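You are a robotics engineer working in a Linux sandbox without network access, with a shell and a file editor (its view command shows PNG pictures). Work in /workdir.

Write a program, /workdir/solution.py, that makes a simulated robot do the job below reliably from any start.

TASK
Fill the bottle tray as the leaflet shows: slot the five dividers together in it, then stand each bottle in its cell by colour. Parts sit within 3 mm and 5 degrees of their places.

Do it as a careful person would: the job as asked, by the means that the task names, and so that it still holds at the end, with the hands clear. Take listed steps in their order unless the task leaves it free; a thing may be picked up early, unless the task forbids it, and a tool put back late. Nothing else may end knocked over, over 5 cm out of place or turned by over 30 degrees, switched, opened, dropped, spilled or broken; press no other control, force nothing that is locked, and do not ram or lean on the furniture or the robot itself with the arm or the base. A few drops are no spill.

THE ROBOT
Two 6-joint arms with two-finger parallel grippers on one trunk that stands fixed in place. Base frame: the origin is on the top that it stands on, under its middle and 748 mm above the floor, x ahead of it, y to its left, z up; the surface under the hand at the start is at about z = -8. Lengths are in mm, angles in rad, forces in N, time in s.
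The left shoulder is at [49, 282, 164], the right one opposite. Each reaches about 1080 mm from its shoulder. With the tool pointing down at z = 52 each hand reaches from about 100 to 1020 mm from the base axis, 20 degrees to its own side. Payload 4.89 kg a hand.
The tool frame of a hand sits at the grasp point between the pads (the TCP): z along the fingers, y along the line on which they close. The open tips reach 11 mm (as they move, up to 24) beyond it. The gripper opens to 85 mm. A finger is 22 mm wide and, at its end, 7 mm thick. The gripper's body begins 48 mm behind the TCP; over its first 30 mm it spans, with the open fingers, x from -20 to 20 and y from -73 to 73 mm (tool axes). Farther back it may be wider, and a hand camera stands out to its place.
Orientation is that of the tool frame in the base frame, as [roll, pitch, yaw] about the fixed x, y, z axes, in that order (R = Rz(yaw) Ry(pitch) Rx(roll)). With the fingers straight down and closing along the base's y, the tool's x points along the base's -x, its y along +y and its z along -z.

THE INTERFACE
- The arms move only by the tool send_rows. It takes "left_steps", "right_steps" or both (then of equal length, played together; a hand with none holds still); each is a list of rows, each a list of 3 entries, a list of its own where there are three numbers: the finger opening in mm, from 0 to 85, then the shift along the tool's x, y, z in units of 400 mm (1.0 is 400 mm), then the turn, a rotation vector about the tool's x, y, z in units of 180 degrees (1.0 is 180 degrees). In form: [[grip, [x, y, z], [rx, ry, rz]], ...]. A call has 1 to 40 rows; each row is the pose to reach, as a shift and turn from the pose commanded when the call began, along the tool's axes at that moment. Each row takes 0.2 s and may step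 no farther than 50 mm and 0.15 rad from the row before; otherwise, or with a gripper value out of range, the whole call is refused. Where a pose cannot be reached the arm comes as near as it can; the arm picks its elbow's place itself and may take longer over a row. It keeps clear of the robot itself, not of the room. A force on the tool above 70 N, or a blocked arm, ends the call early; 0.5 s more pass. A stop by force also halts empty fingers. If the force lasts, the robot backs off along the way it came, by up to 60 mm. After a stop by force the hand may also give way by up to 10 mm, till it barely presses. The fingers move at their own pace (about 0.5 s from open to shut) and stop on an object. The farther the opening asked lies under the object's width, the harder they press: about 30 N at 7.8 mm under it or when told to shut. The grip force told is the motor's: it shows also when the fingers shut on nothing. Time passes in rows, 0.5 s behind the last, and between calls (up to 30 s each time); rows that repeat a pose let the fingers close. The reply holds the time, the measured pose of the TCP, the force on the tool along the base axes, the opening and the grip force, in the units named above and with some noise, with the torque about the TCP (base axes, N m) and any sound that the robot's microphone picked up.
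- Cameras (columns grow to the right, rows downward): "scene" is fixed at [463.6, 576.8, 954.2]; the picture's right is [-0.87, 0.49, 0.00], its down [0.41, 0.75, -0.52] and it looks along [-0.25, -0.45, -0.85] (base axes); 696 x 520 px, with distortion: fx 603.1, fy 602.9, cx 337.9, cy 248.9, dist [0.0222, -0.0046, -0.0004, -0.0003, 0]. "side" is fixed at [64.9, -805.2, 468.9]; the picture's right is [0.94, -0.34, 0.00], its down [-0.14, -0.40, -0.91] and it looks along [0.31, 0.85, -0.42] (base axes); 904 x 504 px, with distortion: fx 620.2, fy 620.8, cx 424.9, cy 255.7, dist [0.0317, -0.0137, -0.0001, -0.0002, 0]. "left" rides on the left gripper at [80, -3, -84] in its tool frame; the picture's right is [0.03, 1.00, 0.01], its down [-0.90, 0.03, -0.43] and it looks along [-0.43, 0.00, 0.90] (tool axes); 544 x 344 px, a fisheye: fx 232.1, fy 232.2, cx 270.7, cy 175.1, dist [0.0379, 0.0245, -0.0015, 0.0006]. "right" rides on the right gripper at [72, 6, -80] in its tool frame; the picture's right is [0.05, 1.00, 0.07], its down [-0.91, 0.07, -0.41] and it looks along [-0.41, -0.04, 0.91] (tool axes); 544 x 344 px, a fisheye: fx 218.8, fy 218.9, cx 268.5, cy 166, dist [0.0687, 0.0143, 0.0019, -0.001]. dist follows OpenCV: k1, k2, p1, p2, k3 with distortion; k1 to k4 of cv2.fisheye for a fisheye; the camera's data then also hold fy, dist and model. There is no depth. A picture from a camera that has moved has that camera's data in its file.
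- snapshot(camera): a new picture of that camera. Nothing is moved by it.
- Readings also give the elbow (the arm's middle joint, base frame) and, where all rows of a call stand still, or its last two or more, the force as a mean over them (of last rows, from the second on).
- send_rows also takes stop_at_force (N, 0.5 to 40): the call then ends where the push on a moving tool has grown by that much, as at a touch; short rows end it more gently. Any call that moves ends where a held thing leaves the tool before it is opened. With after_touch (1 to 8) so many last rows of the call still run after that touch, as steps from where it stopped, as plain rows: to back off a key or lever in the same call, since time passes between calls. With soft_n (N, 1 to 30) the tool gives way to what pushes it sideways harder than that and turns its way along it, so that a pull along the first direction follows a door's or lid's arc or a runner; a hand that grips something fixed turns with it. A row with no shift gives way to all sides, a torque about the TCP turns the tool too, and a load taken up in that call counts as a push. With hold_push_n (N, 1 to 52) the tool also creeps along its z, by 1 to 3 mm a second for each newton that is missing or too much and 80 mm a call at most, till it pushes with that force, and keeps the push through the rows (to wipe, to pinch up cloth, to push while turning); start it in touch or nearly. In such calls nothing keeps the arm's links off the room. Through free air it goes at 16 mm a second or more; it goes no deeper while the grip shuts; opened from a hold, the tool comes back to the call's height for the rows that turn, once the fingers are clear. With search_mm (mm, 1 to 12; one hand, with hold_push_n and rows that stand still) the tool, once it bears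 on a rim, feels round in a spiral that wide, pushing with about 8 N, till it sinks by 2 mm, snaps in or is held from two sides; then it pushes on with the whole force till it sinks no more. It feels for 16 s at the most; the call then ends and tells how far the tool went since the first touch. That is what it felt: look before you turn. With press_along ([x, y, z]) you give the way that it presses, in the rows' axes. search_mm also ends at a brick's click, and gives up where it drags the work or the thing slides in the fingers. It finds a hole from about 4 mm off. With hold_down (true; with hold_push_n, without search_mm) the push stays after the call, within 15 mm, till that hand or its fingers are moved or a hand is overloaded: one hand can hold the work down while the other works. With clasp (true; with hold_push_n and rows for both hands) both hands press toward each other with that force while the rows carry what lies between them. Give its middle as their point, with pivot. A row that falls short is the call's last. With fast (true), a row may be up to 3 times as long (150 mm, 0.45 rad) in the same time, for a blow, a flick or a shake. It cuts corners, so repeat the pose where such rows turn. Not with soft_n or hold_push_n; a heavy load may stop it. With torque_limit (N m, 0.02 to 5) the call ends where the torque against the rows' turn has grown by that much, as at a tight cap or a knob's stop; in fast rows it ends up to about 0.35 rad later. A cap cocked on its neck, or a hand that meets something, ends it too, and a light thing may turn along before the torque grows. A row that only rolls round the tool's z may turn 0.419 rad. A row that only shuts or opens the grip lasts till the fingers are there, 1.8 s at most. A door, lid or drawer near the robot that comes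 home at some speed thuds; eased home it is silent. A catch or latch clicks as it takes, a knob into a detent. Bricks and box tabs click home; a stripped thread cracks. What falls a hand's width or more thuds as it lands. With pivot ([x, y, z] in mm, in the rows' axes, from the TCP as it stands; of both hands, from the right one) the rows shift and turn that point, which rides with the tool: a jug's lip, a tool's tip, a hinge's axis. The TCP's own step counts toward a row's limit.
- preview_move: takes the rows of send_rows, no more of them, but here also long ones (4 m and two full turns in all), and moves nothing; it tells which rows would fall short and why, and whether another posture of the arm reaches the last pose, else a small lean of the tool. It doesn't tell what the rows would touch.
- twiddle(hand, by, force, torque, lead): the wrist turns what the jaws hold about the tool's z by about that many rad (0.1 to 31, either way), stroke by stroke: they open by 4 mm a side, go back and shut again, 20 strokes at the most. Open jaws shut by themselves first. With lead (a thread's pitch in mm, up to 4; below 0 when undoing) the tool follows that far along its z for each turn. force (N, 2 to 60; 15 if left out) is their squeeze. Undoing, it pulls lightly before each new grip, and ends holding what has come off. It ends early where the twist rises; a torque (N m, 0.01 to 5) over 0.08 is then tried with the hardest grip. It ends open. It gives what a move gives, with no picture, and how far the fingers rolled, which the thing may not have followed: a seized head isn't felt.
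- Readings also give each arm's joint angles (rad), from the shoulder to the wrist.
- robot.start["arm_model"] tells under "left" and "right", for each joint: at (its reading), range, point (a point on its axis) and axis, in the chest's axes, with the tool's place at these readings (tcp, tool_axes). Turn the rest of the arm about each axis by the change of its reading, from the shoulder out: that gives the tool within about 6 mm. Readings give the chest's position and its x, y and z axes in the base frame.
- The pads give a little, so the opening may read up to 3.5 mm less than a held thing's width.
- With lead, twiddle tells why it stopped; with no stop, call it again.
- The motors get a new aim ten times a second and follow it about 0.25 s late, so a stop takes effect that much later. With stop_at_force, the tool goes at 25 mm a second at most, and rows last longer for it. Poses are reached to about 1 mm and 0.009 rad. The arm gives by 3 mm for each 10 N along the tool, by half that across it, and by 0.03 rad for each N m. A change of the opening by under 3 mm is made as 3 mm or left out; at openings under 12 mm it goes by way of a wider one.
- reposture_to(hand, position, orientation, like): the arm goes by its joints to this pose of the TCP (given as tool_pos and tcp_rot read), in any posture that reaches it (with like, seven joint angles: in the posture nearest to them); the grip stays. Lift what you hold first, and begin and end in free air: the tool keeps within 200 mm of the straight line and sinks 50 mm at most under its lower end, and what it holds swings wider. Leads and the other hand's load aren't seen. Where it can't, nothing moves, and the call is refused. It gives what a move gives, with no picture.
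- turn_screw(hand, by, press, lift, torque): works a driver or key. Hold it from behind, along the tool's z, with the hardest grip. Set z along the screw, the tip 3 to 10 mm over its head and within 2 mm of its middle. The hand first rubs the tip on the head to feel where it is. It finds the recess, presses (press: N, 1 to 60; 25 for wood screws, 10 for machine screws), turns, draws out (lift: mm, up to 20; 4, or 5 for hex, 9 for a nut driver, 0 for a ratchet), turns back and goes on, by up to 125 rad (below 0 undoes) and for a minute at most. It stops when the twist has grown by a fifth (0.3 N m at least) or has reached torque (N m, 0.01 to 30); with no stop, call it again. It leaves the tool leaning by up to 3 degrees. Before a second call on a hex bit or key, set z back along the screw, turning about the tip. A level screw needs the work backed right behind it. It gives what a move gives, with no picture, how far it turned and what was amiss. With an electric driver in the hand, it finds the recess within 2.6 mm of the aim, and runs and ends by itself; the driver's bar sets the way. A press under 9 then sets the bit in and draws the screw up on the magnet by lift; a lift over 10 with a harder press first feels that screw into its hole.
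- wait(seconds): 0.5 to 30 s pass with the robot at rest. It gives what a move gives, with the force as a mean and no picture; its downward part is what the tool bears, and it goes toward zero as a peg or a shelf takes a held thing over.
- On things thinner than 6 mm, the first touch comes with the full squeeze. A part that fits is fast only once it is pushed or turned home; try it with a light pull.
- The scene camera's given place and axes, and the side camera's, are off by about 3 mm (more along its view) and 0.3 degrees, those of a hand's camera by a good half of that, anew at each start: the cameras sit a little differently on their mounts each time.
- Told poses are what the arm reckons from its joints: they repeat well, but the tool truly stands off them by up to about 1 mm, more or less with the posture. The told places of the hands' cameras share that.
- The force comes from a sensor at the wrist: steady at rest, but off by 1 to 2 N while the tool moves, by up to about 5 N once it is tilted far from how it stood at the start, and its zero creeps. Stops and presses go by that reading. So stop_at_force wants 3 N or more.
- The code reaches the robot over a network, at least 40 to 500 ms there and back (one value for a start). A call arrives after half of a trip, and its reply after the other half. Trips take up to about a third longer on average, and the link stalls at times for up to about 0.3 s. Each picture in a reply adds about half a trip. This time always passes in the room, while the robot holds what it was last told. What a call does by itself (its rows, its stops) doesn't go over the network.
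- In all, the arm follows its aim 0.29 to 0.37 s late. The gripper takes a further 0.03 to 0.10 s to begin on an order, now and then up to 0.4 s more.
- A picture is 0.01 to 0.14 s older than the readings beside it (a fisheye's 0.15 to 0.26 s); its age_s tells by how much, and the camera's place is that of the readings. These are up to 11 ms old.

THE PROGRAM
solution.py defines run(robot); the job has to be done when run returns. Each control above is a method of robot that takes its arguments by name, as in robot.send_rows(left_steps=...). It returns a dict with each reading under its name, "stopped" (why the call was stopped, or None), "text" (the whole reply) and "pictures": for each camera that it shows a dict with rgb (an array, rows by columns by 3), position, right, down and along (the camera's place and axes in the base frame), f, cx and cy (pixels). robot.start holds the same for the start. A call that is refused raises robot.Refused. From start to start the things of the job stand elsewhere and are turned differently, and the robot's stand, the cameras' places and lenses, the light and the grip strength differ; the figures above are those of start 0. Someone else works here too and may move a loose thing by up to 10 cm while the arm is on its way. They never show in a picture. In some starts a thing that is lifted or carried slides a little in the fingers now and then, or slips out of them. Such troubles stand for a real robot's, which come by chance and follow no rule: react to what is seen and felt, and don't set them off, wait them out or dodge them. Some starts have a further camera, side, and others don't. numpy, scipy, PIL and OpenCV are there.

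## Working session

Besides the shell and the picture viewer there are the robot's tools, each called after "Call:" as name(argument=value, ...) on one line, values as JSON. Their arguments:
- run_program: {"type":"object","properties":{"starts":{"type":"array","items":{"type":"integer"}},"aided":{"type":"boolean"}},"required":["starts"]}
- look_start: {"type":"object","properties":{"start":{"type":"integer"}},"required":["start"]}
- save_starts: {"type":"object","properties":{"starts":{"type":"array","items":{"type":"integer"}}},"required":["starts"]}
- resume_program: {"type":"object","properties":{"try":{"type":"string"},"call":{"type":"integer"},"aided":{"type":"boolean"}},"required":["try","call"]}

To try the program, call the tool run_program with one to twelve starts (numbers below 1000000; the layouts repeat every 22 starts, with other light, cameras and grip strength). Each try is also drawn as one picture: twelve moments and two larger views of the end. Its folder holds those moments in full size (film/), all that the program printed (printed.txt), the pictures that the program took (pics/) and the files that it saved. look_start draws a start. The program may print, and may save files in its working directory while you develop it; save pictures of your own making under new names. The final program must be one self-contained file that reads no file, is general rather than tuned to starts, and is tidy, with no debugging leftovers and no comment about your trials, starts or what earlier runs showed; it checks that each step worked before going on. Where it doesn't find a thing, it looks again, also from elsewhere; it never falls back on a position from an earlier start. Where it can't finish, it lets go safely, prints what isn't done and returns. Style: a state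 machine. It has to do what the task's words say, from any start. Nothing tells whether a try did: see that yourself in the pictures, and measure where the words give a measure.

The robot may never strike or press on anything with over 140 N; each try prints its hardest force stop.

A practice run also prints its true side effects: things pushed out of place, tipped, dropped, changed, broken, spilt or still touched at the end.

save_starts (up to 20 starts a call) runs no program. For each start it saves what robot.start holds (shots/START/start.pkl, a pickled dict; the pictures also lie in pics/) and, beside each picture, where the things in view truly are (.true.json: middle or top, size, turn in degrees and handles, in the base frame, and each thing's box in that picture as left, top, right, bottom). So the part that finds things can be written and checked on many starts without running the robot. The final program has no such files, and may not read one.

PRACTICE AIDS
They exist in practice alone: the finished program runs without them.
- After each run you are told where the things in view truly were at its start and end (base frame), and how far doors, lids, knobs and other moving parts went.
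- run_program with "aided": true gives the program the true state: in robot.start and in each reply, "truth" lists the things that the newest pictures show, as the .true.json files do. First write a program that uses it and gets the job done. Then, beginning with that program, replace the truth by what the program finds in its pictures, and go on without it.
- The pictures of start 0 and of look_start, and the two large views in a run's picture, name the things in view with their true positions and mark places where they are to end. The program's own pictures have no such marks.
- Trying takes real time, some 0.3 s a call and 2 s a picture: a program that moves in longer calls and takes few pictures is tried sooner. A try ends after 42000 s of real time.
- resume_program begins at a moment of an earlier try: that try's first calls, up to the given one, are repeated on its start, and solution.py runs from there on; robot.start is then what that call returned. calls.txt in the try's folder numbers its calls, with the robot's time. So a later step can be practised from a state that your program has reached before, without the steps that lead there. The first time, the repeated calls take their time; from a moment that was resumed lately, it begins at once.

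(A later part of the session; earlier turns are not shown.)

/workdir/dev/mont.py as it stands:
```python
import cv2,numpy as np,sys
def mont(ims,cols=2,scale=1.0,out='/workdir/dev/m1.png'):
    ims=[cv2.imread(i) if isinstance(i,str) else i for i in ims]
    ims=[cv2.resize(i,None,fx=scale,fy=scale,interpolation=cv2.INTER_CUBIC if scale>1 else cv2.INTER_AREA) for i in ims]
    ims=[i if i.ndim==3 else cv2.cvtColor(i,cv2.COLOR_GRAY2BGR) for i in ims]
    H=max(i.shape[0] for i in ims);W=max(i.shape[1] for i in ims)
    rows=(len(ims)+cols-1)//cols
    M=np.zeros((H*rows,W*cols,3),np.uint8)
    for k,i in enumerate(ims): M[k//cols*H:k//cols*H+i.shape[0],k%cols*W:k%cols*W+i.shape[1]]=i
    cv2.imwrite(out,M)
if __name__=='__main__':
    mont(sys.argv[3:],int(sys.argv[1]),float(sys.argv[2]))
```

```bash
cd /workdir/dev; wc -l parts/*.py debug.py common.py; cat parts/00_head.py parts/10_arm.py parts/20_plan.py
```

```text
  163 parts/00_head.py
   91 parts/10_arm.py
  167 parts/20_plan.py
  150 parts/30_view.py
  252 parts/40_fit.py
  123 parts/50_find.py
  142 parts/60_bench.py
  133 parts/70_hands.py
   73 parts/75_grips.py
  249 parts/80_job.py
   54 debug.py
   44 common.py
 1641 total
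"""Fill the bottle tray: the long divider, the four short ones, then the bottles by colour.

The things are found by fitting their known shapes to the edges in the pictures. A state
machine (Job) takes one part after the other from where it is to its place, and looks or
feels after every step. Lengths are in mm, angles in rad, forces in N. A pose is a 4 x 4
matrix; a part's own frame lies in the middle of its foot, x along its length and z up.
"""
import itertools

import cv2
import numpy as np
from scipy import ndimage
from scipy.spatial.transform import Rotation

HANDS = ("left", "right")
X, Y, Z = np.eye(3)

TRAY_HALF = np.array([127.0, 55.0])
TRAY_INNER = np.array([118.0, 46.0])
TRAY_HEIGHT = 46.0
TRAY_FLOOR = 4.0
GROOVES = (-72.0, -24.0, 24.0, 72.0)
GROOVE_MOUTH = 4.5
CELL_COLUMNS = (-96.0, -48.0, 0.0, 48.0, 96.0)
CELL_ROWS = (24.0, -24.0)
COLOURS = ("red", "yellow", "green", "blue", "white")

SIZES = {"tray": (254.0, 110.0, 46.0), "long": (244.0, 4.0, 54.0), "short": (100.0, 4.0, 70.0),
         "bottle": (40.0, 40.0, 104.0), "rack": (90.0, 190.0, 26.0), "leaflet": (420.0, 2.0, 297.0)}
SLOT_DEPTH = 28.0
RACK_FLOOR = 8.0
BOTTLE_HEIGHT = 104.0
BOTTLE_RADIUS = 20.0
CAP_RADIUS = 12.0
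LEAFLET_LEAN, LEAFLET_FOOT = 0.54, 10.0
LEAFLET_DOTS = [(x, 0.0, z) for z in (74.5, 48.5) for x in (74.5, 100.5, 126.5, 152.5, 178.5)]


# ---------------------------------------------------------------------------- geometry

def unit(v):
    return v / (np.linalg.norm(v, axis=-1, keepdims=True) + 1e-12)


def dot(a, b):
    return np.sum(a * b, axis=-1)


def wrap(angle):
    return (angle + np.pi) % (2 * np.pi) - np.pi


def pose(shift=(0, 0, 0), turn=(0, 0, 0)):
    """The pose with this origin and this rotation vector."""
    T = np.eye(4)
    T[:3, :3] = Rotation.from_rotvec(turn).as_matrix()
    T[:3, 3] = shift
    return T


def inverse(T):
    return np.linalg.inv(T)


def apply(T, points):
    return np.asarray(points, float) @ T[:3, :3].T + T[:3, 3]


def raised(T, by):
    return pose(Z * by) @ T


def turn_of(T):
    return Rotation.from_matrix(T[..., :3, :3]).as_rotvec()


def yaw_of(T):
    return np.arctan2(T[1, 0], T[0, 0])


def angle_between(a, b):
    return np.arccos(np.clip(dot(unit(a), unit(b)), -1, 1))


def tool_down(point, yaw, lean=0.0):
    """Fingers down at a point, the camera on the side that yaw names; lean raises the camera."""
    return pose(point, Z * yaw) @ pose(turn=X * np.pi) @ pose(turn=Y * lean)


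def chain(a, b, radius, count):
    """Balls (x, y, z, radius) from a to b; a and b may be stacks of points."""
    a, b = np.broadcast_arrays(np.asarray(a, float), np.asarray(b, float))
    centres = a[..., None, :] + np.linspace(0, 1, count)[:, None] * (b - a)[..., None, :]
    return np.concatenate([centres, np.full(centres.shape[:-1] + (1,), float(radius))], -1)


def carried(poses, balls):
    """Balls given in a frame, at one pose of that frame or at a stack of them."""
    centres = balls[:, :3] @ np.swapaxes(poses[..., :3, :3], -1, -2) + poses[..., None, :3, 3]
    return np.concatenate([centres, np.broadcast_to(balls[:, 3:], centres.shape[:-1] + (1,))], -1)


def gap_to_balls(moving, fixed):
    """Least gap between each set in a stack of balls and the other balls."""
    apart = np.linalg.norm(moving[..., :, None, :3] - fixed[..., None, :, :3], axis=-1)
    return (apart - moving[..., :, None, 3] - fixed[..., None, :, 3]).min(axis=(-1, -2))


def gap_to_box(moving, box):
    frame, half = box
    beyond = np.abs((moving[..., :3] - frame[:3, 3]) @ frame[:3, :3]) - half
    apart = np.linalg.norm(np.maximum(beyond, 0), axis=-1) + np.minimum(beyond.max(-1), 0)
    return (apart - moving[..., 3]).min(-1)


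class Thing:
    """A thing on the table: its kind, its pose and, for a bottle, its colour."""

    def __init__(self, kind, at, colour=None):
        self.kind, self.at, self.colour = kind, at, colour
        self.size = np.array(SIZES[kind])

    @property
    def name(self):
        return f"{self.colour} bottle" if self.colour else f"{self.kind} divider"

    @property
    def middle(self):
        return apply(self.at, Z * self.size[2] / 2)

    @property
    def top(self):
        return apply(self.at, Z * self.size[2])

    @property
    def tilt(self):
        return angle_between(self.at[:3, 2], Z)

    def boxes(self):
        """The boxes (frame, half sizes) that make up anything but a bottle."""
        half = self.size / 2
        own = [(Z * half[2], half)]
        if self.kind == "tray":
            wall = (TRAY_HALF[0] - TRAY_INNER[0]) / 2
            own = [(Z * half[2] + side * axis * (half - wall), half + axis * (wall - half)) for axis in (X, Y) for side in (-1, 1)]
        elif self.kind == "rack":
            own = [((x, 0, half[2]), np.array([8.0, *half[1:]])) for x in (-25, 25)]
            own.append((Z * RACK_FLOOR / 2, np.array([*half[:2], RACK_FLOOR / 2])))
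        return [(self.at @ pose(centre), extent) for centre, extent in own]

    def covers(self, point, margin=0.0):
        """Whether a point lies over or under the thing's foot."""
        return bool((np.abs(apply(inverse(self.at), point)[:2]) < self.size[:2] / 2 + margin).all())

    def balls(self):
        """Balls that fill a bottle, or line a divider's lower edge and ends."""
        if self.kind == "bottle":
            own = np.vstack([chain(Z * 16, Z * 64, 21, 4), chain(Z * 88, Z * 93, 13, 2)])
        else:
            end, up = X * (self.size[0] / 2 - 2), Z * (self.size[2] - 2)
            own = np.vstack([chain(Z * 3 - end, Z * 3 + end, 4, int(self.size[0] / 12)),
                             chain(end + Z * 15, end + up, 4, 4), chain(Z * 15 - end, up - end, 4, 4)])
        return carried(self.at, own)


# ---------------------------------------------------------------------------- the arms

UPPER_ARM, FOREARM, WRIST_LINK, TOOL_LENGTH = 425.0, 392.0, 100.0, 242.0
SHOULDER_OFFSET, WRIST_OFFSET = 138.0, 134.0
FINGER_REACH = 24.0
MAST = np.vstack([chain((0, 0, 20), (0, 0, 50), 46, 2), chain((20, 0, 92), (-90, 0, 92), 38, 4),
                  chain((0, 0, 120), (-170, 0, 820), 24, 22)])


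def tip_reach(opening):
    """How far the fingertips stand out beyond the TCP."""
    return np.interp(opening, (0, 25, 45, 55, 70, 85), (FINGER_REACH, 23.7, 22.0, 20.3, 16.6, 11.0))


def tool_balls(opening):
    """The gripper with its camera, in the tool frame."""
    balls = [chain((0, 0, -95), (0, 0, -215), 41, 4), [(-42, 0, -102, 28), (88, 0, -98, 27), (58, 0, -112, 14)]]
    tip = tip_reach(opening)
    for side in (-1, 1):
        pad = side * (opening / 2 + 7)
        balls += [chain((x, pad, tip - 8), (x, pad, tip - 34), 8, 3) for x in (-4, 4)]
        balls.append(chain((0, side * (opening / 2 + 14), tip - 53), (0, side * 52, -72), 17, 4))
        balls.append([(0, side * 25, -68, 23), (0, side * 52, -88, 21)])
    return np.vstack(balls)


class Arm:
    """Kinematics of one arm, elbow up; the left arm is the right one's mirror image."""

    def __init__(self, hand, start):
        model = start["arm_model"][hand]
        self.hand = hand
        self.base = np.array(model["point"][0]) + np.array(start["chest position"])
        self.side = 1.0 if hand == "right" else -1.0
        self.limits = np.delete(np.array(model["range"]), 2, axis=0)

    def wrist_frame(self, points, pointing):
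        """Wrist centres, the arm's forward and sideways axes, and the wrist link's direction."""
        wrist = points - TOOL_LENGTH * pointing
        flat = (wrist - self.base)[:, :2]
        offset = np.arcsin(np.minimum(WRIST_OFFSET / (np.linalg.norm(flat, axis=1) + 1e-9), 1))
        heading = np.arctan2(flat[:, 1], flat[:, 0]) - self.side * offset
        forward = np.stack([np.cos(heading), np.sin(heading), 0 * heading], -1)
        across = np.cross(Z, forward)
        return wrist, forward, self.side * across, unit(np.cross(pointing, across))

    def solve(self, poses):
        """Joint angles, whether they can be had, and the links' balls for a stack of poses."""
        pointing, tool_x = poses[:, :3, 2], poses[:, :3, 0]
        wrist, forward, inward, link = self.wrist_frame(poses[:, :3, 3], pointing)
        end = wrist - WRIST_LINK * link - self.base
        out, up = dot(end, forward), end[:, 2]
        bend = (out ** 2 + up ** 2 - UPPER_ARM ** 2 - FOREARM ** 2) / (2 * UPPER_ARM * FOREARM)
        elbow = np.arccos(np.clip(bend, -1, 1))
        lift = np.arctan2(out, up) - np.arctan2(FOREARM * np.sin(elbow), UPPER_ARM + FOREARM * np.cos(elbow))
        joints = np.stack([
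            self.side * np.arctan2(forward[:, 1], forward[:, 0]), lift, elbow,
            lift + elbow + np.arctan2(link[:, 2], dot(link, forward)),
            np.arccos(np.clip(dot(pointing, inward), -1, 1)),
            self.side * np.arctan2(-dot(tool_x, np.cross(pointing, link)), -dot(tool_x, link))], -1)
        possible = ((joints > self.limits[:, 0] + 0.06) & (joints < self.limits[:, 1] - 0.06)).all(1)
        possible &= (elbow > 0.22) & (dot(wrist - self.base, forward) > 90) & (np.sin(joints[:, 4]) > 0.3)

        joint = self.base + UPPER_ARM * (np.sin(lift)[:, None] * forward + np.cos(lift)[:, None] * Z)
        fore = self.base + out[:, None] * forward + up[:, None] * Z
        upper = np.concatenate([
            chain(self.base - Z * 120 + 0 * inward, self.base + Z * 15, 63, 4),
            chain(self.base + 90 * inward, self.base + SHOULDER_OFFSET * inward, 88, 3),
            chain(self.base + SHOULDER_OFFSET * inward, joint + SHOULDER_OFFSET * inward, 52, 10)], 1)
        middle = np.concatenate([chain(joint + 20 * inward, joint + 150 * inward, 60, 4),
                                 chain(joint + 7 * inward, fore + 7 * inward, 42, 10)], 1)
        lower = np.concatenate([chain(fore - 12 * inward, fore + WRIST_OFFSET * inward, 43, 4),
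                                chain(wrist - 115 * link, wrist, 43, 4),
                                chain(wrist - 22 * pointing, wrist, 43, 1)], 1)
        return joints, possible, (upper, middle, lower)

    def balls(self, at, opening):
        return np.vstack([part[0] for part in self.solve(at[None])[2]] + [carried(at, tool_balls(opening))])

    def poses_along(self, points, first, last, share):
        """Poses at the points that turn from the first to the last within the wrist's range."""
        pointing = unit(first[:3, 2] + share[:, None] * (last[:3, 2] - first[:3, 2]))
        rolls = self.side * self.solve(np.stack([first, last]))[0][:, 5]
        roll = (rolls[0] + share * (rolls[1] - rolls[0]))[:, None]
        link = self.wrist_frame(points, pointing)[3]
        tool_x = -link * np.cos(roll) - np.cross(pointing, link) * np.sin(roll)
        poses = np.tile(np.eye(4), (len(points), 1, 1))
        poses[:, :3] = np.stack([tool_x, np.cross(pointing, tool_x), pointing, points], -1)
        return poses


# ---------------------------------------------------------------------------- free ways

ROW_SHIFT, ROW_TURN = 42.0, 0.135
ROBOT_MARGIN = 8.0
CLEARANCE = 18.0
NO_REACH = -999.0


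class Space:
    """What one arm has to keep clear of, with its opening and its load (balls, tool frame)."""

    def __init__(self, arm, now, opening, table, things, robot_balls, load=None):
        self.arm, self.table, self.robot_balls = arm, table, np.vstack([MAST, robot_balls])
        self.tool = tool_balls(opening) if load is None else np.vstack([tool_balls(opening), load])
        self.boxes = [box for thing in things if thing.kind != "bottle" for box in self.boxes_of(thing)]
        self.bottles = [thing.balls() for thing in things if thing.kind == "bottle"]
        self.shoulder_gaps = np.minimum(self.gaps_to_things(arm.solve(now[None])[2][0][:, 4:], []) - 4, 0)

    @staticmethod
    def boxes_of(thing):
        """A thing's boxes; the leaflet also has its prop, and behind that the wall."""
        if thing.kind != "leaflet":
            return thing.boxes()
        foot = pose(thing.at[:3, 3], Z * yaw_of(thing.at))
        rear = apply(foot, [(-210, 200, 0), (210, 200, 0)])[:, 0].max()
        return thing.boxes() + [(foot @ pose((0, 135, 45)), np.array([205.0, 65, 55])),
                                (foot @ pose((0, 165, 100)), np.array([205.0, 35, 110])),
                                (pose((rear + 160, 0, 0)), np.array([100.0, 3000, 3000]))]

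    def gaps_to_things(self, balls, boxes):
        gaps = [gap_to_box(balls, box) for box in boxes] + [gap_to_balls(balls, bottle) for bottle in self.bottles]
        return np.stack(gaps + [(balls[..., 2] - balls[..., 3]).min(1) - self.table], -1)

    def gaps(self, poses):
        """At each pose, the gap to each obstacle. The shoulder may stay as near to a thing as it is now."""
        _, possible, (upper, middle, lower) = self.arm.solve(poses)
        upper, middle, lower = upper[possible], middle[possible], lower[possible]
        tool = carried(poses[possible], self.tool)
        hand = np.concatenate([lower, tool], 1)
        moving = np.concatenate([middle, hand], 1)
        gaps = np.column_stack([
            gap_to_balls(hand, upper) - ROBOT_MARGIN, gap_to_balls(tool, middle),
            gap_to_balls(np.concatenate([upper, moving], 1), self.robot_balls) - ROBOT_MARGIN,
            self.gaps_to_things(upper[:, 4:], []) - self.shoulder_gaps, self.gaps_to_things(moving, self.boxes)])
        result = np.full((len(poses), gaps.shape[1]), NO_REACH)
        result[possible] = gaps
        return result

    def room(self, poses):
        """The least gap at each pose."""
        poses = np.array(poses)
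        return np.concatenate([self.gaps(poses[k:k + 100]).min(1) for k in range(0, len(poses), 100)])

    def ground_tracks(self, a, b):
        """Ways from a to b as seen from above: straight, round the arm's base, and bowed."""
        share = np.linspace(0, 1, 41)[:, None]
        centre = self.arm.base[:2]
        straight = a + share * (b - a)
        polar = np.array([(np.hypot(*p), np.arctan2(p[1], p[0])) for p in (a - centre, b - centre)])
        radius, angle = (polar[0] + share * (polar[1] - polar[0])).T
        outward = np.stack([np.cos(angle), np.sin(angle)], -1)
        bow = np.sin(np.pi * share)
        aside = unit(np.array([a[1] - b[1], b[0] - a[0]]))
        return ([straight] + [centre + (radius[:, None] + by * bow) * outward for by in (0, 80)]
                + [straight + by * bow * aside for by in (70, -70, 160, -160)])

    def way_over(self, first, last, track, height):
        """Up to the height, along the track while turning, and down: poses one row apart."""
        length = np.linalg.norm(np.diff(track, axis=0), axis=1).sum()
        joints = self.arm.solve(np.stack([first, last]))[0]
        turn = abs(np.diff(joints[:, 5] - joints[:, 0])[0]) + angle_between(first[:3, 2], last[:3, 2])
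        share = np.linspace(0, 1, int(max(length / ROW_SHIFT, turn / ROW_TURN)) + 2)
        along = [np.interp(share, np.linspace(0, 1, len(track)), track[:, k]) for k in (0, 1)]
        level = self.arm.poses_along(np.stack(along + [0 * share + height], -1), first, last, share)
        return np.array(line(first, level[0]) + list(level[1:]) + line(level[-1], last))

    def route(self, first, last, lowest=-np.inf):
        """The shortest free way between two poses that travels no lower than asked, or None."""
        low = max(first[2, 3], last[2, 3], lowest)
        heights = [low] + [h for h in self.table + np.array([160, 200, 245, 290, 340, 400, 470]) if h > low + 15]
        ways = [self.way_over(first, last, track, height)
                for height in heights for track in self.ground_tracks(first[:2, 3], last[:2, 3])]
        ends = self.gaps(np.stack([first, last]))
        if ends[1, 0] == NO_REACH:
            return None
        best, best_spare = None, -CLEARANCE
        for way in sorted(ways, key=len):
            away = np.stack([np.linalg.norm(way[:, :2, 3] - end[:2, 3], axis=1) for end in (first, last)])
            eased = ends[:, None] - 2 + away[..., None] * np.where(ends[:, None] == NO_REACH, 10.0, 0.1)
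            wanted, gaps = np.minimum(eased.min(0), CLEARANCE), self.gaps(way)
            spare = (gaps - wanted).min()
            if spare >= 0:
                return way
            if spare > best_spare and (gaps >= np.minimum(wanted, 2)).all():
                best, best_spare = way, spare
        return best


def line(first, last, shift=ROW_SHIFT, turn=ROW_TURN):
    """Poses on the straight way from the first (left out) to the last."""
    step = inverse(first) @ last
    move, twist = step[:3, 3], turn_of(step)
    count = max(1, int(np.ceil(max(np.linalg.norm(move) / shift, np.linalg.norm(twist) / turn) - 1e-6)))
    return [first @ pose(move * k / count, twist * k / count) for k in range(1, count + 1)]


class Driver:
    """Talks to the robot in base-frame poses and keeps its newest readings."""

    def __init__(self, robot):
        self.robot = robot
        self.reading = dict(robot.start)
        self.aim = {hand: self.at(hand) for hand in HANDS}
        self.opening = {hand: min(85.0, self.width(hand)) for hand in HANDS}

    def at(self, hand):
        T = pose(self.reading[hand + "_tool_pos"])
        T[:3, :3] = Rotation.from_euler("xyz", self.reading[hand + "_tcp_rot"]).as_matrix()
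        return T

    def width(self, hand):
        return self.reading[hand + "_grip_width"]

    def force(self, hand):
        return np.array(self.reading[hand + "_wrist_force"])

    def rows(self, hand, poses):
        steps = inverse(self.aim[hand]) @ np.array(poses)
        return {hand + "_steps": [[float(self.opening[hand]), (step[:3, 3] / 400).tolist(), (twist / np.pi).tolist()]
                                  for step, twist in zip(steps, turn_of(steps))]}

    def follow(self, hand, way, row=49.0, **options):
        """Moves the hand through the poses, no more than so far a row; returns why it stopped early, or None."""
        poses = []
        for target in way:
            poses += line(poses[-1] if poses else self.aim[hand], target, row, 0.148)
        for first in range(0, len(poses), 40):
            part = poses[first:first + 40]
            reply = self.robot.send_rows(**self.rows(hand, part), **options)
            self.reading.update(reply)
            stop = reply["stopped"] or ("out of reach" if "out of reach" in reply["text"] else None)
            self.aim[hand] = self.at(hand) if stop else part[-1]
            if stop:
                return stop
        return None

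    def settle(self, hand, goal):
        """Moves straight to a near pose and takes out what the arm falls short of it."""
        for _ in range(3):
            self.aim[hand] = self.at(hand)
            miss = inverse(self.aim[hand]) @ goal
            if np.linalg.norm(miss[:3, 3]) < 0.35 and np.linalg.norm(turn_of(miss)) < 0.003:
                break
            stop = self.follow(hand, [goal], row=20.0)
            if stop:
                return stop
        return None

    def grip(self, hand, opening):
        self.opening[hand] = opening
        self.follow(hand, [self.aim[hand]])
        return self.width(hand)

    def picture(self, camera):
        return self.robot.snapshot(camera=camera)["pictures"][camera]
```

```bash
cd /workdir/dev; cat parts/70_hands.py parts/75_grips.py
```

```text
# ---------------------------------------------------------------------------- both hands

SAFE_HEIGHT = 365.0
ARM_CLEARANCE = 35.0
HAND_CAMERA = np.array([78.0, 0.0, -82.0])


class Setback(Exception):
    """A step did not go as planned."""


def other_hand(hand):
    return HANDS[hand == "left"]


def viewpoint(point, bearing, slant, distance):
    """A tool pose whose camera looks at the point from that bearing, slant from the upright, and distance."""
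    eye = apply(pose(point, Z * bearing), distance * np.array([np.sin(slant), 0, np.cos(slant)]))
    return tool_down(eye, bearing, slant - 0.35) @ pose(-HAND_CAMERA)


class Hands(Driver):
    """Moves the arms about among the things and each other, and takes the pictures."""

    def __init__(self, robot, bench):
        super().__init__(robot)
        self.bench = bench
        self.arms = {hand: Arm(hand, robot.start) for hand in HANDS}
        self.load = dict.fromkeys(HANDS)

    def nearest_first(self, point):
        return sorted(HANDS, key=lambda hand: np.linalg.norm(point - self.arms[hand].base))

    def balls(self, hand, at=None):
        """The arm with its load, as it stands or at that pose."""
        at = self.at(hand) if at is None else at
        load = [carried(at, self.load[hand].balls())] if self.load[hand] else []
        return np.vstack([self.arms[hand].balls(at, self.width(hand))] + load)

    def view(self, camera):
        balls = [self.arms[hand].solve(self.at(hand)[None])[2][0][0] if hand == camera
                 else self.arms[hand].balls(self.at(hand), self.width(hand)) for hand in HANDS]
        gripper = (self.at(camera), self.width(camera)) if camera in HANDS else ()
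        return View(camera, self.picture(camera), self.bench.mounts[camera], self.bench.table, np.vstack(balls), *gripper)

    def fixed_views(self):
        return [self.view(camera) for camera in self.bench.mounts if camera not in HANDS]

    def space(self, hand, alone=False, opening=None, without=None):
        """The hand's free space as it is, or empty at that opening; alone, the other arm is taken to give way."""
        robot_balls = self.balls(other_hand(hand))[:4 if alone else None]
        things = [thing for thing in self.bench.things() if thing is not without]
        load = self.load[hand].balls() if self.load[hand] and opening is None else None
        opening = max(self.opening[hand], self.width(hand)) if opening is None else opening
        return Space(self.arms[hand], self.at(hand), opening, self.bench.table, things, robot_balls, load)

    def move(self, hand, way, **options):
        stop = self.follow(hand, way, **options)
        if stop:
            raise Setback(stop)

    def go(self, hand, goal, lowest=-np.inf, then=()):
        """Takes the hand to the goal; first the other arm makes room for this way and for the poses to come."""
        way = self.space(hand, alone=True).route(self.aim[hand], goal, lowest)
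        if way is not None:
            self.make_room(other_hand(hand), np.vstack([self.balls(hand, at) for at in [*way[::2], goal, *then]]))
            way = self.space(hand).route(self.aim[hand], goal, lowest)
        if way is None or min(gap_to_balls(self.balls(hand, at), self.balls(other_hand(hand))) for at in [goal, *then]) < 4:
            raise Setback("there is no free way")
        self.move(hand, way)

    def make_room(self, hand, swept):
        """Parks the hand where its arm is clear of these balls, or as clear as it gets."""
        def clearance(at):
            return min(gap_to_balls(self.balls(hand, at)[4:], swept), ARM_CLEARANCE)

        now = clearance(self.at(hand))
        if now == ARM_CLEARANCE:
            return
        arm, space = self.arms[hand], self.space(hand)
        spots = [tool_down((*(arm.base[:2] + radius * np.array([np.cos(heading), arm.side * np.sin(heading)])), 420), np.pi)
                 for heading in (0.55, 0.8, 0.3, 1.1, 0.0, -0.4, -0.8) for radius in (355, 280, 480)]
        spots = [at for at, room in zip(spots, space.room(spots)) if room > 3 and clearance(at) > now]
        for at in sorted(spots, key=lambda at: -clearance(at))[:8]:
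            way = space.route(self.aim[hand], at)
            if way is not None:
                self.move(hand, way)
                return

    def look_round(self, hand, point, distance, count, turn=0.0):
        """Views of a point from up to so many sides, as steep and as near to that distance as the hand can get."""
        bearings = np.linspace(-np.pi, np.pi, 12, endpoint=False) + turn
        rings = np.array([[viewpoint(point, bearing, slant, distance + farther) for bearing in bearings]
                          for farther in (0, 90) for slant in (0.42, 0.75)])
        space = self.space(hand, alone=True)
        free = np.array([space.room(ring) > 3 for ring in rings]) & (rings[..., 2, 3] > self.bench.table + 145)
        stations = rings[free.argmax(0), np.arange(len(bearings))][free.any(0)]
        if not len(stations):
            return []
        stations = stations[np.argsort(self.arms[hand].solve(stations)[0][:, 5])]
        views = []
        for k in np.unique(((np.arange(count) + 0.5) / count * len(stations)).astype(int)):
            try:
                self.go(hand, stations[k])
            except Setback:
                continue
            views.append(self.view(hand))
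        return views

    def watch(self, hand, part, poses):
        """Brings the hand's camera to where it sees the part's face while the other hand is at these poses."""
        busy = np.vstack([self.balls(other_hand(hand), at) for at in poses])
        screen = self.arms[other_hand(hand)].balls(poses[0], 20.0)
        stations = np.array([self.aim[hand]] + [
            viewpoint(part.middle, bearing, slant, distance) for distance in (270, 350) for slant in (0.75, 0.95)
            for bearing in yaw_of(part.at) + np.linspace(0, 2 * np.pi, 12, endpoint=False)])
        eyes = stations[:, :3, :3] @ HAND_CAMERA + stations[:, :3, 3]
        rays = unit(eyes - part.middle)
        facing = np.hypot(*rays[:, :2].T) if part.kind == "bottle" else np.abs(rays @ part.at[:3, 1])
        off_axis = angle_between(-rays, stations[:, :3, 2] - 0.36 * stations[:, :3, 0])
        costs = np.linalg.norm(eyes - part.middle, axis=1) / 100 - 6 * facing + 1.5 * (np.arange(len(eyes)) > 0)
        costs += np.linalg.norm(eyes - self.arms[hand].base, axis=1) / 400
        space = self.space(hand)
        good = (space.room(stations) > 3) & (facing > 0.3) & (off_axis < 0.45)
        good &= (gap_to_balls(chain(eyes, part.middle + 90 * rays, 20, 8), screen) > 0) & (stations[:, 2, 3] > self.bench.table + 145)
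        for k in [k for k in np.argsort(costs) if good[k] and gap_to_balls(self.balls(hand, stations[k]), busy) > 15][:4]:
            way = space.route(self.aim[hand], stations[k]) if k else []
            if way is not None:
                self.move(hand, way)
                return True
        return False


# ---------------------------------------------------------------------------- choosing a grip

PAD = 13.0
LOOK_HEIGHT = 55.0
LIFT = {"long": 85.0, "short": 85.0, "bottle": 25.0}
ARRIVAL = {"long": 85.0, "short": 90.0, "bottle": 128.0}
ENTRY = {"long": 62.0, "short": 66.0, "bottle": 80.0}


class Grip:
    """The tool's pose in a part's frame, the width between the pads, and the openings to take and leave it with."""

    def __init__(self, point, lean, width, openings):
        self.point, self.width, self.openings = np.array(point, float), width, openings
        self.tool = tool_down(point, 0.0, lean) @ pose(-Z * PAD)
        self.cost = 20 * abs(lean)


def grips_from_above(kind):
    """Grips that leave the part's lower end free, the handiest first."""
    top = SIZES[kind][2]
    for lean in (0, 0.3, -0.3, 0.55, -0.55, 0.8, -0.8):
        if kind == "bottle":
            yield Grip((0, 0, top - 8), lean, 2 * CAP_RADIUS, (48.0, 34.0))
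        else:
            yield Grip((20 * (kind == "short"), 0, top - 12), lean, SIZES[kind][1], (16.0, 14.0))


def spins(kind):
    """The turns about its upright that leave a part as it is."""
    count = 16 if kind == "bottle" else 2
    return np.array([pose(turn=Z * 2 * np.pi * k / count) for k in range(count)])


def backed(at, by):
    """The pose drawn back upward in the plane of the pads."""
    return pose(by * unit(Z - at[:3, 1] * at[2, 1])) @ at


class Move:
    """One hand's plan to take a part and put it down at a goal, which may be a place in the tray."""

    def __init__(self, hand, part, place, grip, spin, end_spin, cost):
        self.hand, self.part, self.place, self.grip = hand, part, place, grip
        self.spin, self.end_spin, self.cost = spin, end_spin, cost
        self.tries, self.watched = 0, False

    @property
    def pick(self):
        return self.part.at @ self.spin @ self.grip.tool


def plan_move(hands, part, place, shunned):
    """The handiest move that brings the part to the place, or None."""
    best = None
    for grip, (rank, hand) in itertools.product(grips_from_above(part.kind), enumerate(hands.nearest_first(part.middle))):
        base_cost = grip.cost + 14 * rank + 10 * shunned.count((hand, part.name))
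        if best and best.cost < base_cost + 3:
            continue
        picks, puts = (at @ spins(part.kind) @ grip.tool for at in (part.at, hands.bench.goal(place)))
        costs, rolls = [], []
        for poses, opening, rise in zip((picks, puts), grip.openings, (LIFT[part.kind] + 30, ARRIVAL[part.kind])):
            space = hands.space(hand, True, opening, part)
            room = np.min([space.room([backed(at, by) for at in poses]) for by in (0, rise / 2, rise)], axis=0)
            costs.append(np.where(room > 0.5, 0.6 * np.maximum(10 - room, 0), np.inf))
            rolls.append(hands.arms[hand].solve(poses)[0][:, 5])
        total = base_cost + np.add.outer(*costs) + 0.4 * np.abs(np.subtract.outer(*rolls)) + 0.2 * np.add.outer(*np.abs(rolls))
        first, last = np.unravel_index(total.argmin(), total.shape)
        if total.min() < (best.cost if best else np.inf):
            best = Move(hand, part, place, grip, spins(part.kind)[first], spins(part.kind)[last], total.min())
    return best
```

```bash
cd /workdir/dev; cat parts/80_job.py debug.py
```

```text
# ---------------------------------------------------------------------------- the job

TOUCH = 6.0
PUSH = {"long": 6.0, "short": 10.0, "bottle": 6.0}
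HELD_DOUBT = {"bottle": (1.5, 0.4, 3, 0.004, 0.03, 0), "short": (2, 0.5, 4, 0.005, 0.04, 0.005),
              "long": (2, 0.5, 4, 0.005, 0.03, 0.005)}
NUDGES = [(0, 0), (0, 0), (1.5, 0), (-1.5, 0), (0, 1.5), (0, -1.5), (3, 0), (-3, 0), (0, 3), (0, -3)]
MIDDLE_STATIONS = [(330, 50, 1.57), (490, 150, 3.14), (320, 240, 3.14), (440, 215, 2.2)]
SIDE_STATIONS = [(330, 740, -1.57), (200, 890, -1.57), (390, 940, -2.4), (280, 1090, -1.57), (330, 1120, 3.14)]


class Job:
    """The state machine: each state is a method that returns the next state, or None at the end."""

    def __init__(self, robot):
        self.bench = Bench(robot.start["pictures"])
        self.hands = Hands(robot, self.bench)
        self.scene = robot.start["pictures"]["scene"]
        self.area = self.focus = self.move = None
        self.shunned = []
        self.searches = self.setbacks = 0

    def run(self):
        state = self.survey
        while state:
            state = self.step(state)

    def step(self, state):
        try:
            return state()
        except (Setback, self.hands.robot.Refused) as setback:
            print(f"{state.__name__}: {setback}")
            self.setbacks += 1
            return self.recover if self.setbacks < 8 else self.finish

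    # ---- finding the things

    def survey(self):
        """Looks over the bench from high up, first where the scene camera points, till the tray is found."""
        bench, hands = self.bench, self.hands
        for hand in HANDS:
            hands.move(hand, [raised(hands.at(hand), max(SAFE_HEIGHT - hands.at(hand)[2, 3], 0))])
        eye, along = np.array(self.scene["position"]), np.array(self.scene["along"])
        aim = eye[1] - eye[2] * along[1] / along[2]
        for middle in sorted((0, 1100, -1100), key=lambda y: abs(y - aim)):
            self.area = np.array([(-60, middle - 640), (760, middle + 640)])
            views = []
            for hand, side in zip(HANDS, (1, -1)):
                for x, y, yaw in MIDDLE_STATIONS if middle == 0 else SIDE_STATIONS if middle * side > 0 else []:
                    hands.go(hand, tool_down((x, side * y, SAFE_HEIGHT), side * yaw))
                    views.append(hands.view(hand))
            views += hands.fixed_views()
            if bench.track_tray(views, self.area):
                bench.calibrate(views)
                bench.read_leaflet(views, self.area)
                bench.update(views, self.area)
                self.focus, self.overview = bench.tray.middle, views
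                return self.calibrate
        return self.finish

    def calibrate(self):
        """Looks at the tray from close by, to learn how the cameras sit."""
        views = self.overview
        for hand in reversed(HANDS):
            views = views + self.hands.look_round(hand, self.bench.tray.top, 225, 3)
        self.bench.calibrate(views)
        return self.choose

    def search(self):
        """Looks for what is missing: first round the spot of the last trouble, then ever farther off."""
        bench, hands = self.bench, self.hands
        self.searches += 1
        if self.searches > 3:
            return self.finish
        views = []
        for hand in hands.nearest_first(self.focus)[:self.searches]:
            views += hands.look_round(hand, self.focus, 200 + 75 * self.searches, 4, self.searches)
        views += hands.fixed_views()
        area = area_round(self.focus, 260) if self.searches == 1 else self.area
        bench.track_tray(views, area)
        bench.read_leaflet(views, self.area)
        bench.update(views, area)
        return self.choose

    def recover(self):
        hands, move = self.hands, self.move
        if move:
            self.focus = np.append(hands.at(move.hand)[:2, 3], self.bench.table + 40)
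            if self.holding():
                return self.carry
            if not hands.load[move.hand]:
                self.shunned.append((move.hand, move.part.name))
            hands.load[move.hand] = self.move = None
            hands.follow(move.hand, [raised(hands.aim[move.hand], 40)])
            hands.grip(move.hand, 85.0)
        return self.search

    # ---- one part after the other

    def holding(self):
        return bool(self.hands.load[self.move.hand]) and self.hands.width(self.move.hand) > 0.45 * self.move.grip.width

    def choose(self):
        """Picks the next place of the leaflet's first open step, and a part for it; those by the arms' bases go first."""
        bench, hands = self.bench, self.hands
        self.move = None
        if not bench.complete():
            return self.search
        self.searches = 0
        for step in (bench.places[:1], bench.places[1:5], bench.places[5:10], bench.places[10:]):
            pairs = [(part, place) for place in step for part in bench.loose if not place.part and part.name == place.wants.name]
            pairs.sort(key=lambda pair: min(np.linalg.norm(pair[0].middle - arm.base) for arm in hands.arms.values()))
            for part, place in pairs:
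                self.move = plan_move(hands, part, place, self.shunned)
                if self.move:
                    return self.approach
            if pairs and pairs[0][0].kind != "bottle":
                break
        return self.finish

    def approach(self):
        """Goes to above the part and looks whether it is still there."""
        bench, hands, move = self.bench, self.hands, self.move
        self.focus = move.part.middle
        hands.go(move.hand, backed(move.pick, LOOK_HEIGHT), then=[move.pick])
        bench.update([hands.view(move.hand)], area_round(self.focus, 150))
        if not bench.complete() or move.part not in bench.loose or np.linalg.norm(move.part.middle - self.focus) > 6:
            return self.choose
        return self.grasp

    def grasp(self):
        hands, move = self.hands, self.move
        hand = move.hand
        hands.opening[hand] = move.grip.openings[0]
        hands.move(hand, [backed(move.pick, 32)] * 2)
        hands.settle(hand, backed(move.pick, 32))
        hands.move(hand, [move.pick], row=4.0, stop_at_force=TOUCH)
        if abs(hands.grip(hand, 0.0) - move.grip.width) > 2.5:
            hands.grip(hand, move.grip.openings[0])
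            raise Setback("the fingers did not shut on the part as they should")
        self.bench.loose.remove(move.part)
        hands.load[hand] = Thing(move.part.kind, inverse(move.grip.tool))
        hands.move(hand, [raised(move.pick, LIFT[move.part.kind])], row=15.0)
        return self.carry

    def seat(self):
        """The tool's pose with the part at its goal."""
        move = self.move
        nudge = pose((*NUDGES[move.tries], 0))
        return self.bench.goal(move.place) @ move.end_spin @ nudge @ inverse(self.hands.load[move.hand].at)

    def height(self):
        """How far the held part is above its seat."""
        return self.hands.at(self.move.hand)[2, 3] - self.seat()[2, 3]

    def carry(self):
        hands, move, seat = self.hands, self.move, self.seat()
        arrival, entry = raised(seat, ARRIVAL[move.part.kind]), raised(seat, ENTRY[move.part.kind])
        hands.go(move.hand, arrival, then=[seat])
        move.part.at = entry @ hands.load[move.hand].at
        move.watched = hands.watch(other_hand(move.hand), move.part, [entry, arrival, seat])
        return self.align

    def measure(self):
        """Looks where the tray is and how the part sits in the fingers."""
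        bench, hands, move = self.bench, self.hands, self.move
        hand, part = move.hand, move.part
        views = [hands.view(hand)] + ([hands.view(other_hand(hand))] if move.watched else hands.fixed_views())
        if not self.holding():
            raise Setback("the part has slipped out")
        part.at = hands.at(hand) @ hands.load[hand].at
        if not bench.track_tray(views, area_round(bench.tray.middle, 260), [part]):
            raise Setback("the tray is not to be seen")
        bench.match_views(views, [part])
        if Fit(part, views, bench.things(), HELD_DOUBT[part.kind], move.grip.point, reach=12).holds(0.5):
            hands.load[hand].at = inverse(hands.at(hand)) @ part.at

    def align(self):
        """Brings the part right over its place, till a new look asks for next to no change."""
        hands, hand = self.hands, self.move.hand
        self.measure()
        entry = raised(self.seat(), ENTRY[self.move.part.kind])
        miss = entry[:3, 3] - hands.at(hand)[:3, 3]
        if np.linalg.norm(miss[:2]) > 20:
            return self.carry
        if np.linalg.norm(miss) > 4:
            hands.move(hand, [raised(entry, max(-miss[2], 0)), entry], row=15.0)
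            return self.align
        hands.settle(hand, entry)
        return self.insert

    def insert(self):
        """Lowers the part till it bears; where that is short of its seat, tries again."""
        hands, move = self.hands, self.move
        self.free_force = hands.force(move.hand)
        hands.follow(move.hand, [raised(hands.aim[move.hand], -self.height() - 6)], row=3.0, stop_at_force=PUSH[move.part.kind])
        if not self.holding():
            raise Setback("the part has slipped out")
        if self.height() < 8:
            return self.release
        move.tries += 1
        if move.tries == len(NUDGES):
            return self.finish
        if move.part.kind == "short" and self.height() < SIZES["long"][2] - 5:
            return self.ease
        hands.move(move.hand, [raised(hands.aim[move.hand], ENTRY[move.part.kind] + 10 - self.height())], row=10.0)
        return self.align

    def ease(self):
        """A short divider that has entered the long one would lift it; so it goes on down, giving way sideways."""
        hands, hand = self.hands, self.move.hand
        lowest = self.height() - 7
        for _ in range(12):
            push = hands.force(hand) - self.free_force
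            give = np.append(np.clip(0.3 * push[:2], -0.8, 0.8) * (push[2] > 4), np.clip(0.25 * (push[2] - 11), -2, 1))
            hands.move(hand, [pose(give) @ hands.aim[hand]] * 3)
            if self.height() < lowest:
                break
        return self.insert

    def release(self):
        hands, move = self.hands, self.move
        hands.grip(move.hand, move.grip.openings[1])
        hands.load[move.hand] = None
        self.bench.fill(move.place, move.part)
        hands.move(move.hand, [raised(hands.aim[move.hand], 70)], row=20.0)
        hands.grip(move.hand, 85.0)
        return self.check

    def check(self):
        """Looks whether the part sits in its place."""
        bench, move = self.bench, self.move
        views = [self.hands.view(move.hand)]
        bench.track_tray(views, area_round(bench.tray.middle, 260))
        self.fit = bench.refit(move.part, views)
        bench.fill(move.place, move.part)
        return self.choose

    def finish(self):
        for hand in HANDS:
            self.hands.follow(hand, [raised(self.hands.aim[hand], max(250 - self.hands.aim[hand][2, 3], 0))])
        undone = [place.wants.name for place in self.bench.places if not place.part]
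        print("Not in place: " + ", ".join(undone) if undone else "The tray is filled.")


def run(robot):
    Job(robot).run()


# ======================= development wrapper (not part of the final program)
import pickle, time, traceback
np.set_printoptions(precision=1, suppress=True, linewidth=200)
TRUE_NAME = {'floor polish bottle': 'red bottle', 'lemon oil bottle': 'yellow bottle', 'pine wash bottle': 'green bottle', 'rinse aid bottle': 'blue bottle', 'silver dip bottle': 'white bottle'}
LOG = open('log.txt', 'w')
def log(*a): print(*a, file=LOG, flush=True)
def run(robot):
    job = Job(robot); hands, bench = job.hands, job.bench; shots = []; cur = {'state': '', 'truth': [], 'fits': []}
    def picture(camera):
        rep = robot.snapshot(camera=camera); p = rep['pictures'][camera]; cur['truth'] = cur['truth'] + (rep.get('truth') or [])
        q = dict(p); q['rgb'] = cv2.imencode('.png', p['rgb'])[1]
        shots.append(dict(cam=camera, tag=cur['state'], pic=q, at={h: hands.at(h) for h in HANDS}, width={h: hands.width(h) for h in HANDS}, truth=rep.get('truth'),
                          things=[(t.kind, t.at.copy(), t.colour) for t in bench.things()], table=bench.table, mounts={k: m.copy() for k, m in bench.mounts.items()},
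                          placed=[bool(p.part) for p in bench.places], focus=job.focus, part=job.move and (job.move.part.kind, job.move.part.colour),
                          load={h: l and l.at.copy() for h, l in hands.load.items()}))
        return p
    hands.picture = picture
    fit_init = Fit.__init__
    def logged(self, *a, **k):
        fit_init(self, *a, **k); cur['fits'].append(self)
    Fit.__init__ = logged
    follow = hands.follow
    def follow_logged(hand, way, **k):
        s = follow(hand, way, **k)
        snd = [l for l in hands.reading['text'].split('\n') if 'sound' in l.lower() or 'heard' in l.lower()]
        if s or snd: log('      stop', hand, hands.at(hand)[:3, 3], 'F', hands.force(hand), 'w', hands.width(hand), (s or '')[:40], snd, 'short %.1f' % (hands.at(hand)[2, 3] - way[-1][2, 3]))
        return s
    hands.follow = follow_logged
    def err(t):
        name = 'bottle tray' if t.kind == 'tray' else t.name
        c = [x for x in cur['truth'] if TRUE_NAME.get(x['name'], x['name']) == name]
        if not c: return ''
        x = min(c[::-1], key=lambda x: np.linalg.norm(t.middle - x['centre']))
        return 'err%s tilt %.1f/%s' % (t.middle - x['centre'], np.degrees(t.tilt), x.get('tilt'))
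    state = job.survey
    try:
        while state:
            name = cur['state'] = state.__name__; cur['fits'] = []; cur['truth'] = []; t0 = time.time(); n0 = len(shots)
            state = job.step(state); m = job.move; out = ''
            own = [f for f in cur['fits'] if m and f.thing is m.part]; tf = [f for f in cur['fits'] if f.thing.kind == 'tray']
            fs = lambda F: ' '.join('%.2f/%d' % (f.support, f.count) for f in F[-3:])
            if name in ('survey', 'calibrate', 'search', 'inspect') and bench.tray: out = 'table %.1f tray %s %s missing %s leaflet %s %s' % (bench.table, err(bench.tray), fs(tf), [s for s in STOCK if bench.missing(*s)], bench.knows_cells(), [(p.name, p.middle, err(p)) for p in bench.loose if p.tilt > 0.15])
            if name == 'choose' and m: out = '%s at %s by %s grip %.0f cost %.1f %s' % (m.part.name, m.part.middle, m.hand, m.grip.cost, m.cost, '' if m.place in bench.places else 'ASIDE')
            if name in ('approach', 'align') and own: out = '%s %s d%s' % (err(m.part), fs(own), own[-1].state[:6] * [1, 1, 1, 57, 57, 57])
            if name in ('align', 'check') and tf: out += ' | tray %s %s' % (err(bench.tray).split('tilt')[0], fs(tf))
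            if name == 'check' and own: out += ' off %s %s true %s' % (own[-1].state[:2], fs(own), err(m.part))
            log('%5.0f %3d %-9s %4.1fs %s' % (hands.reading['time_s'], n0, name, time.time() - t0, out))
    except Exception:
        log(traceback.format_exc()); print(traceback.format_exc()[-600:])
    finally:
        Fit.__init__ = fit_init
        pickle.dump(dict(shots=shots, start={k: v for k, v in robot.start.items() if k != 'pictures'}), open('shots.pkl', 'wb'))
```

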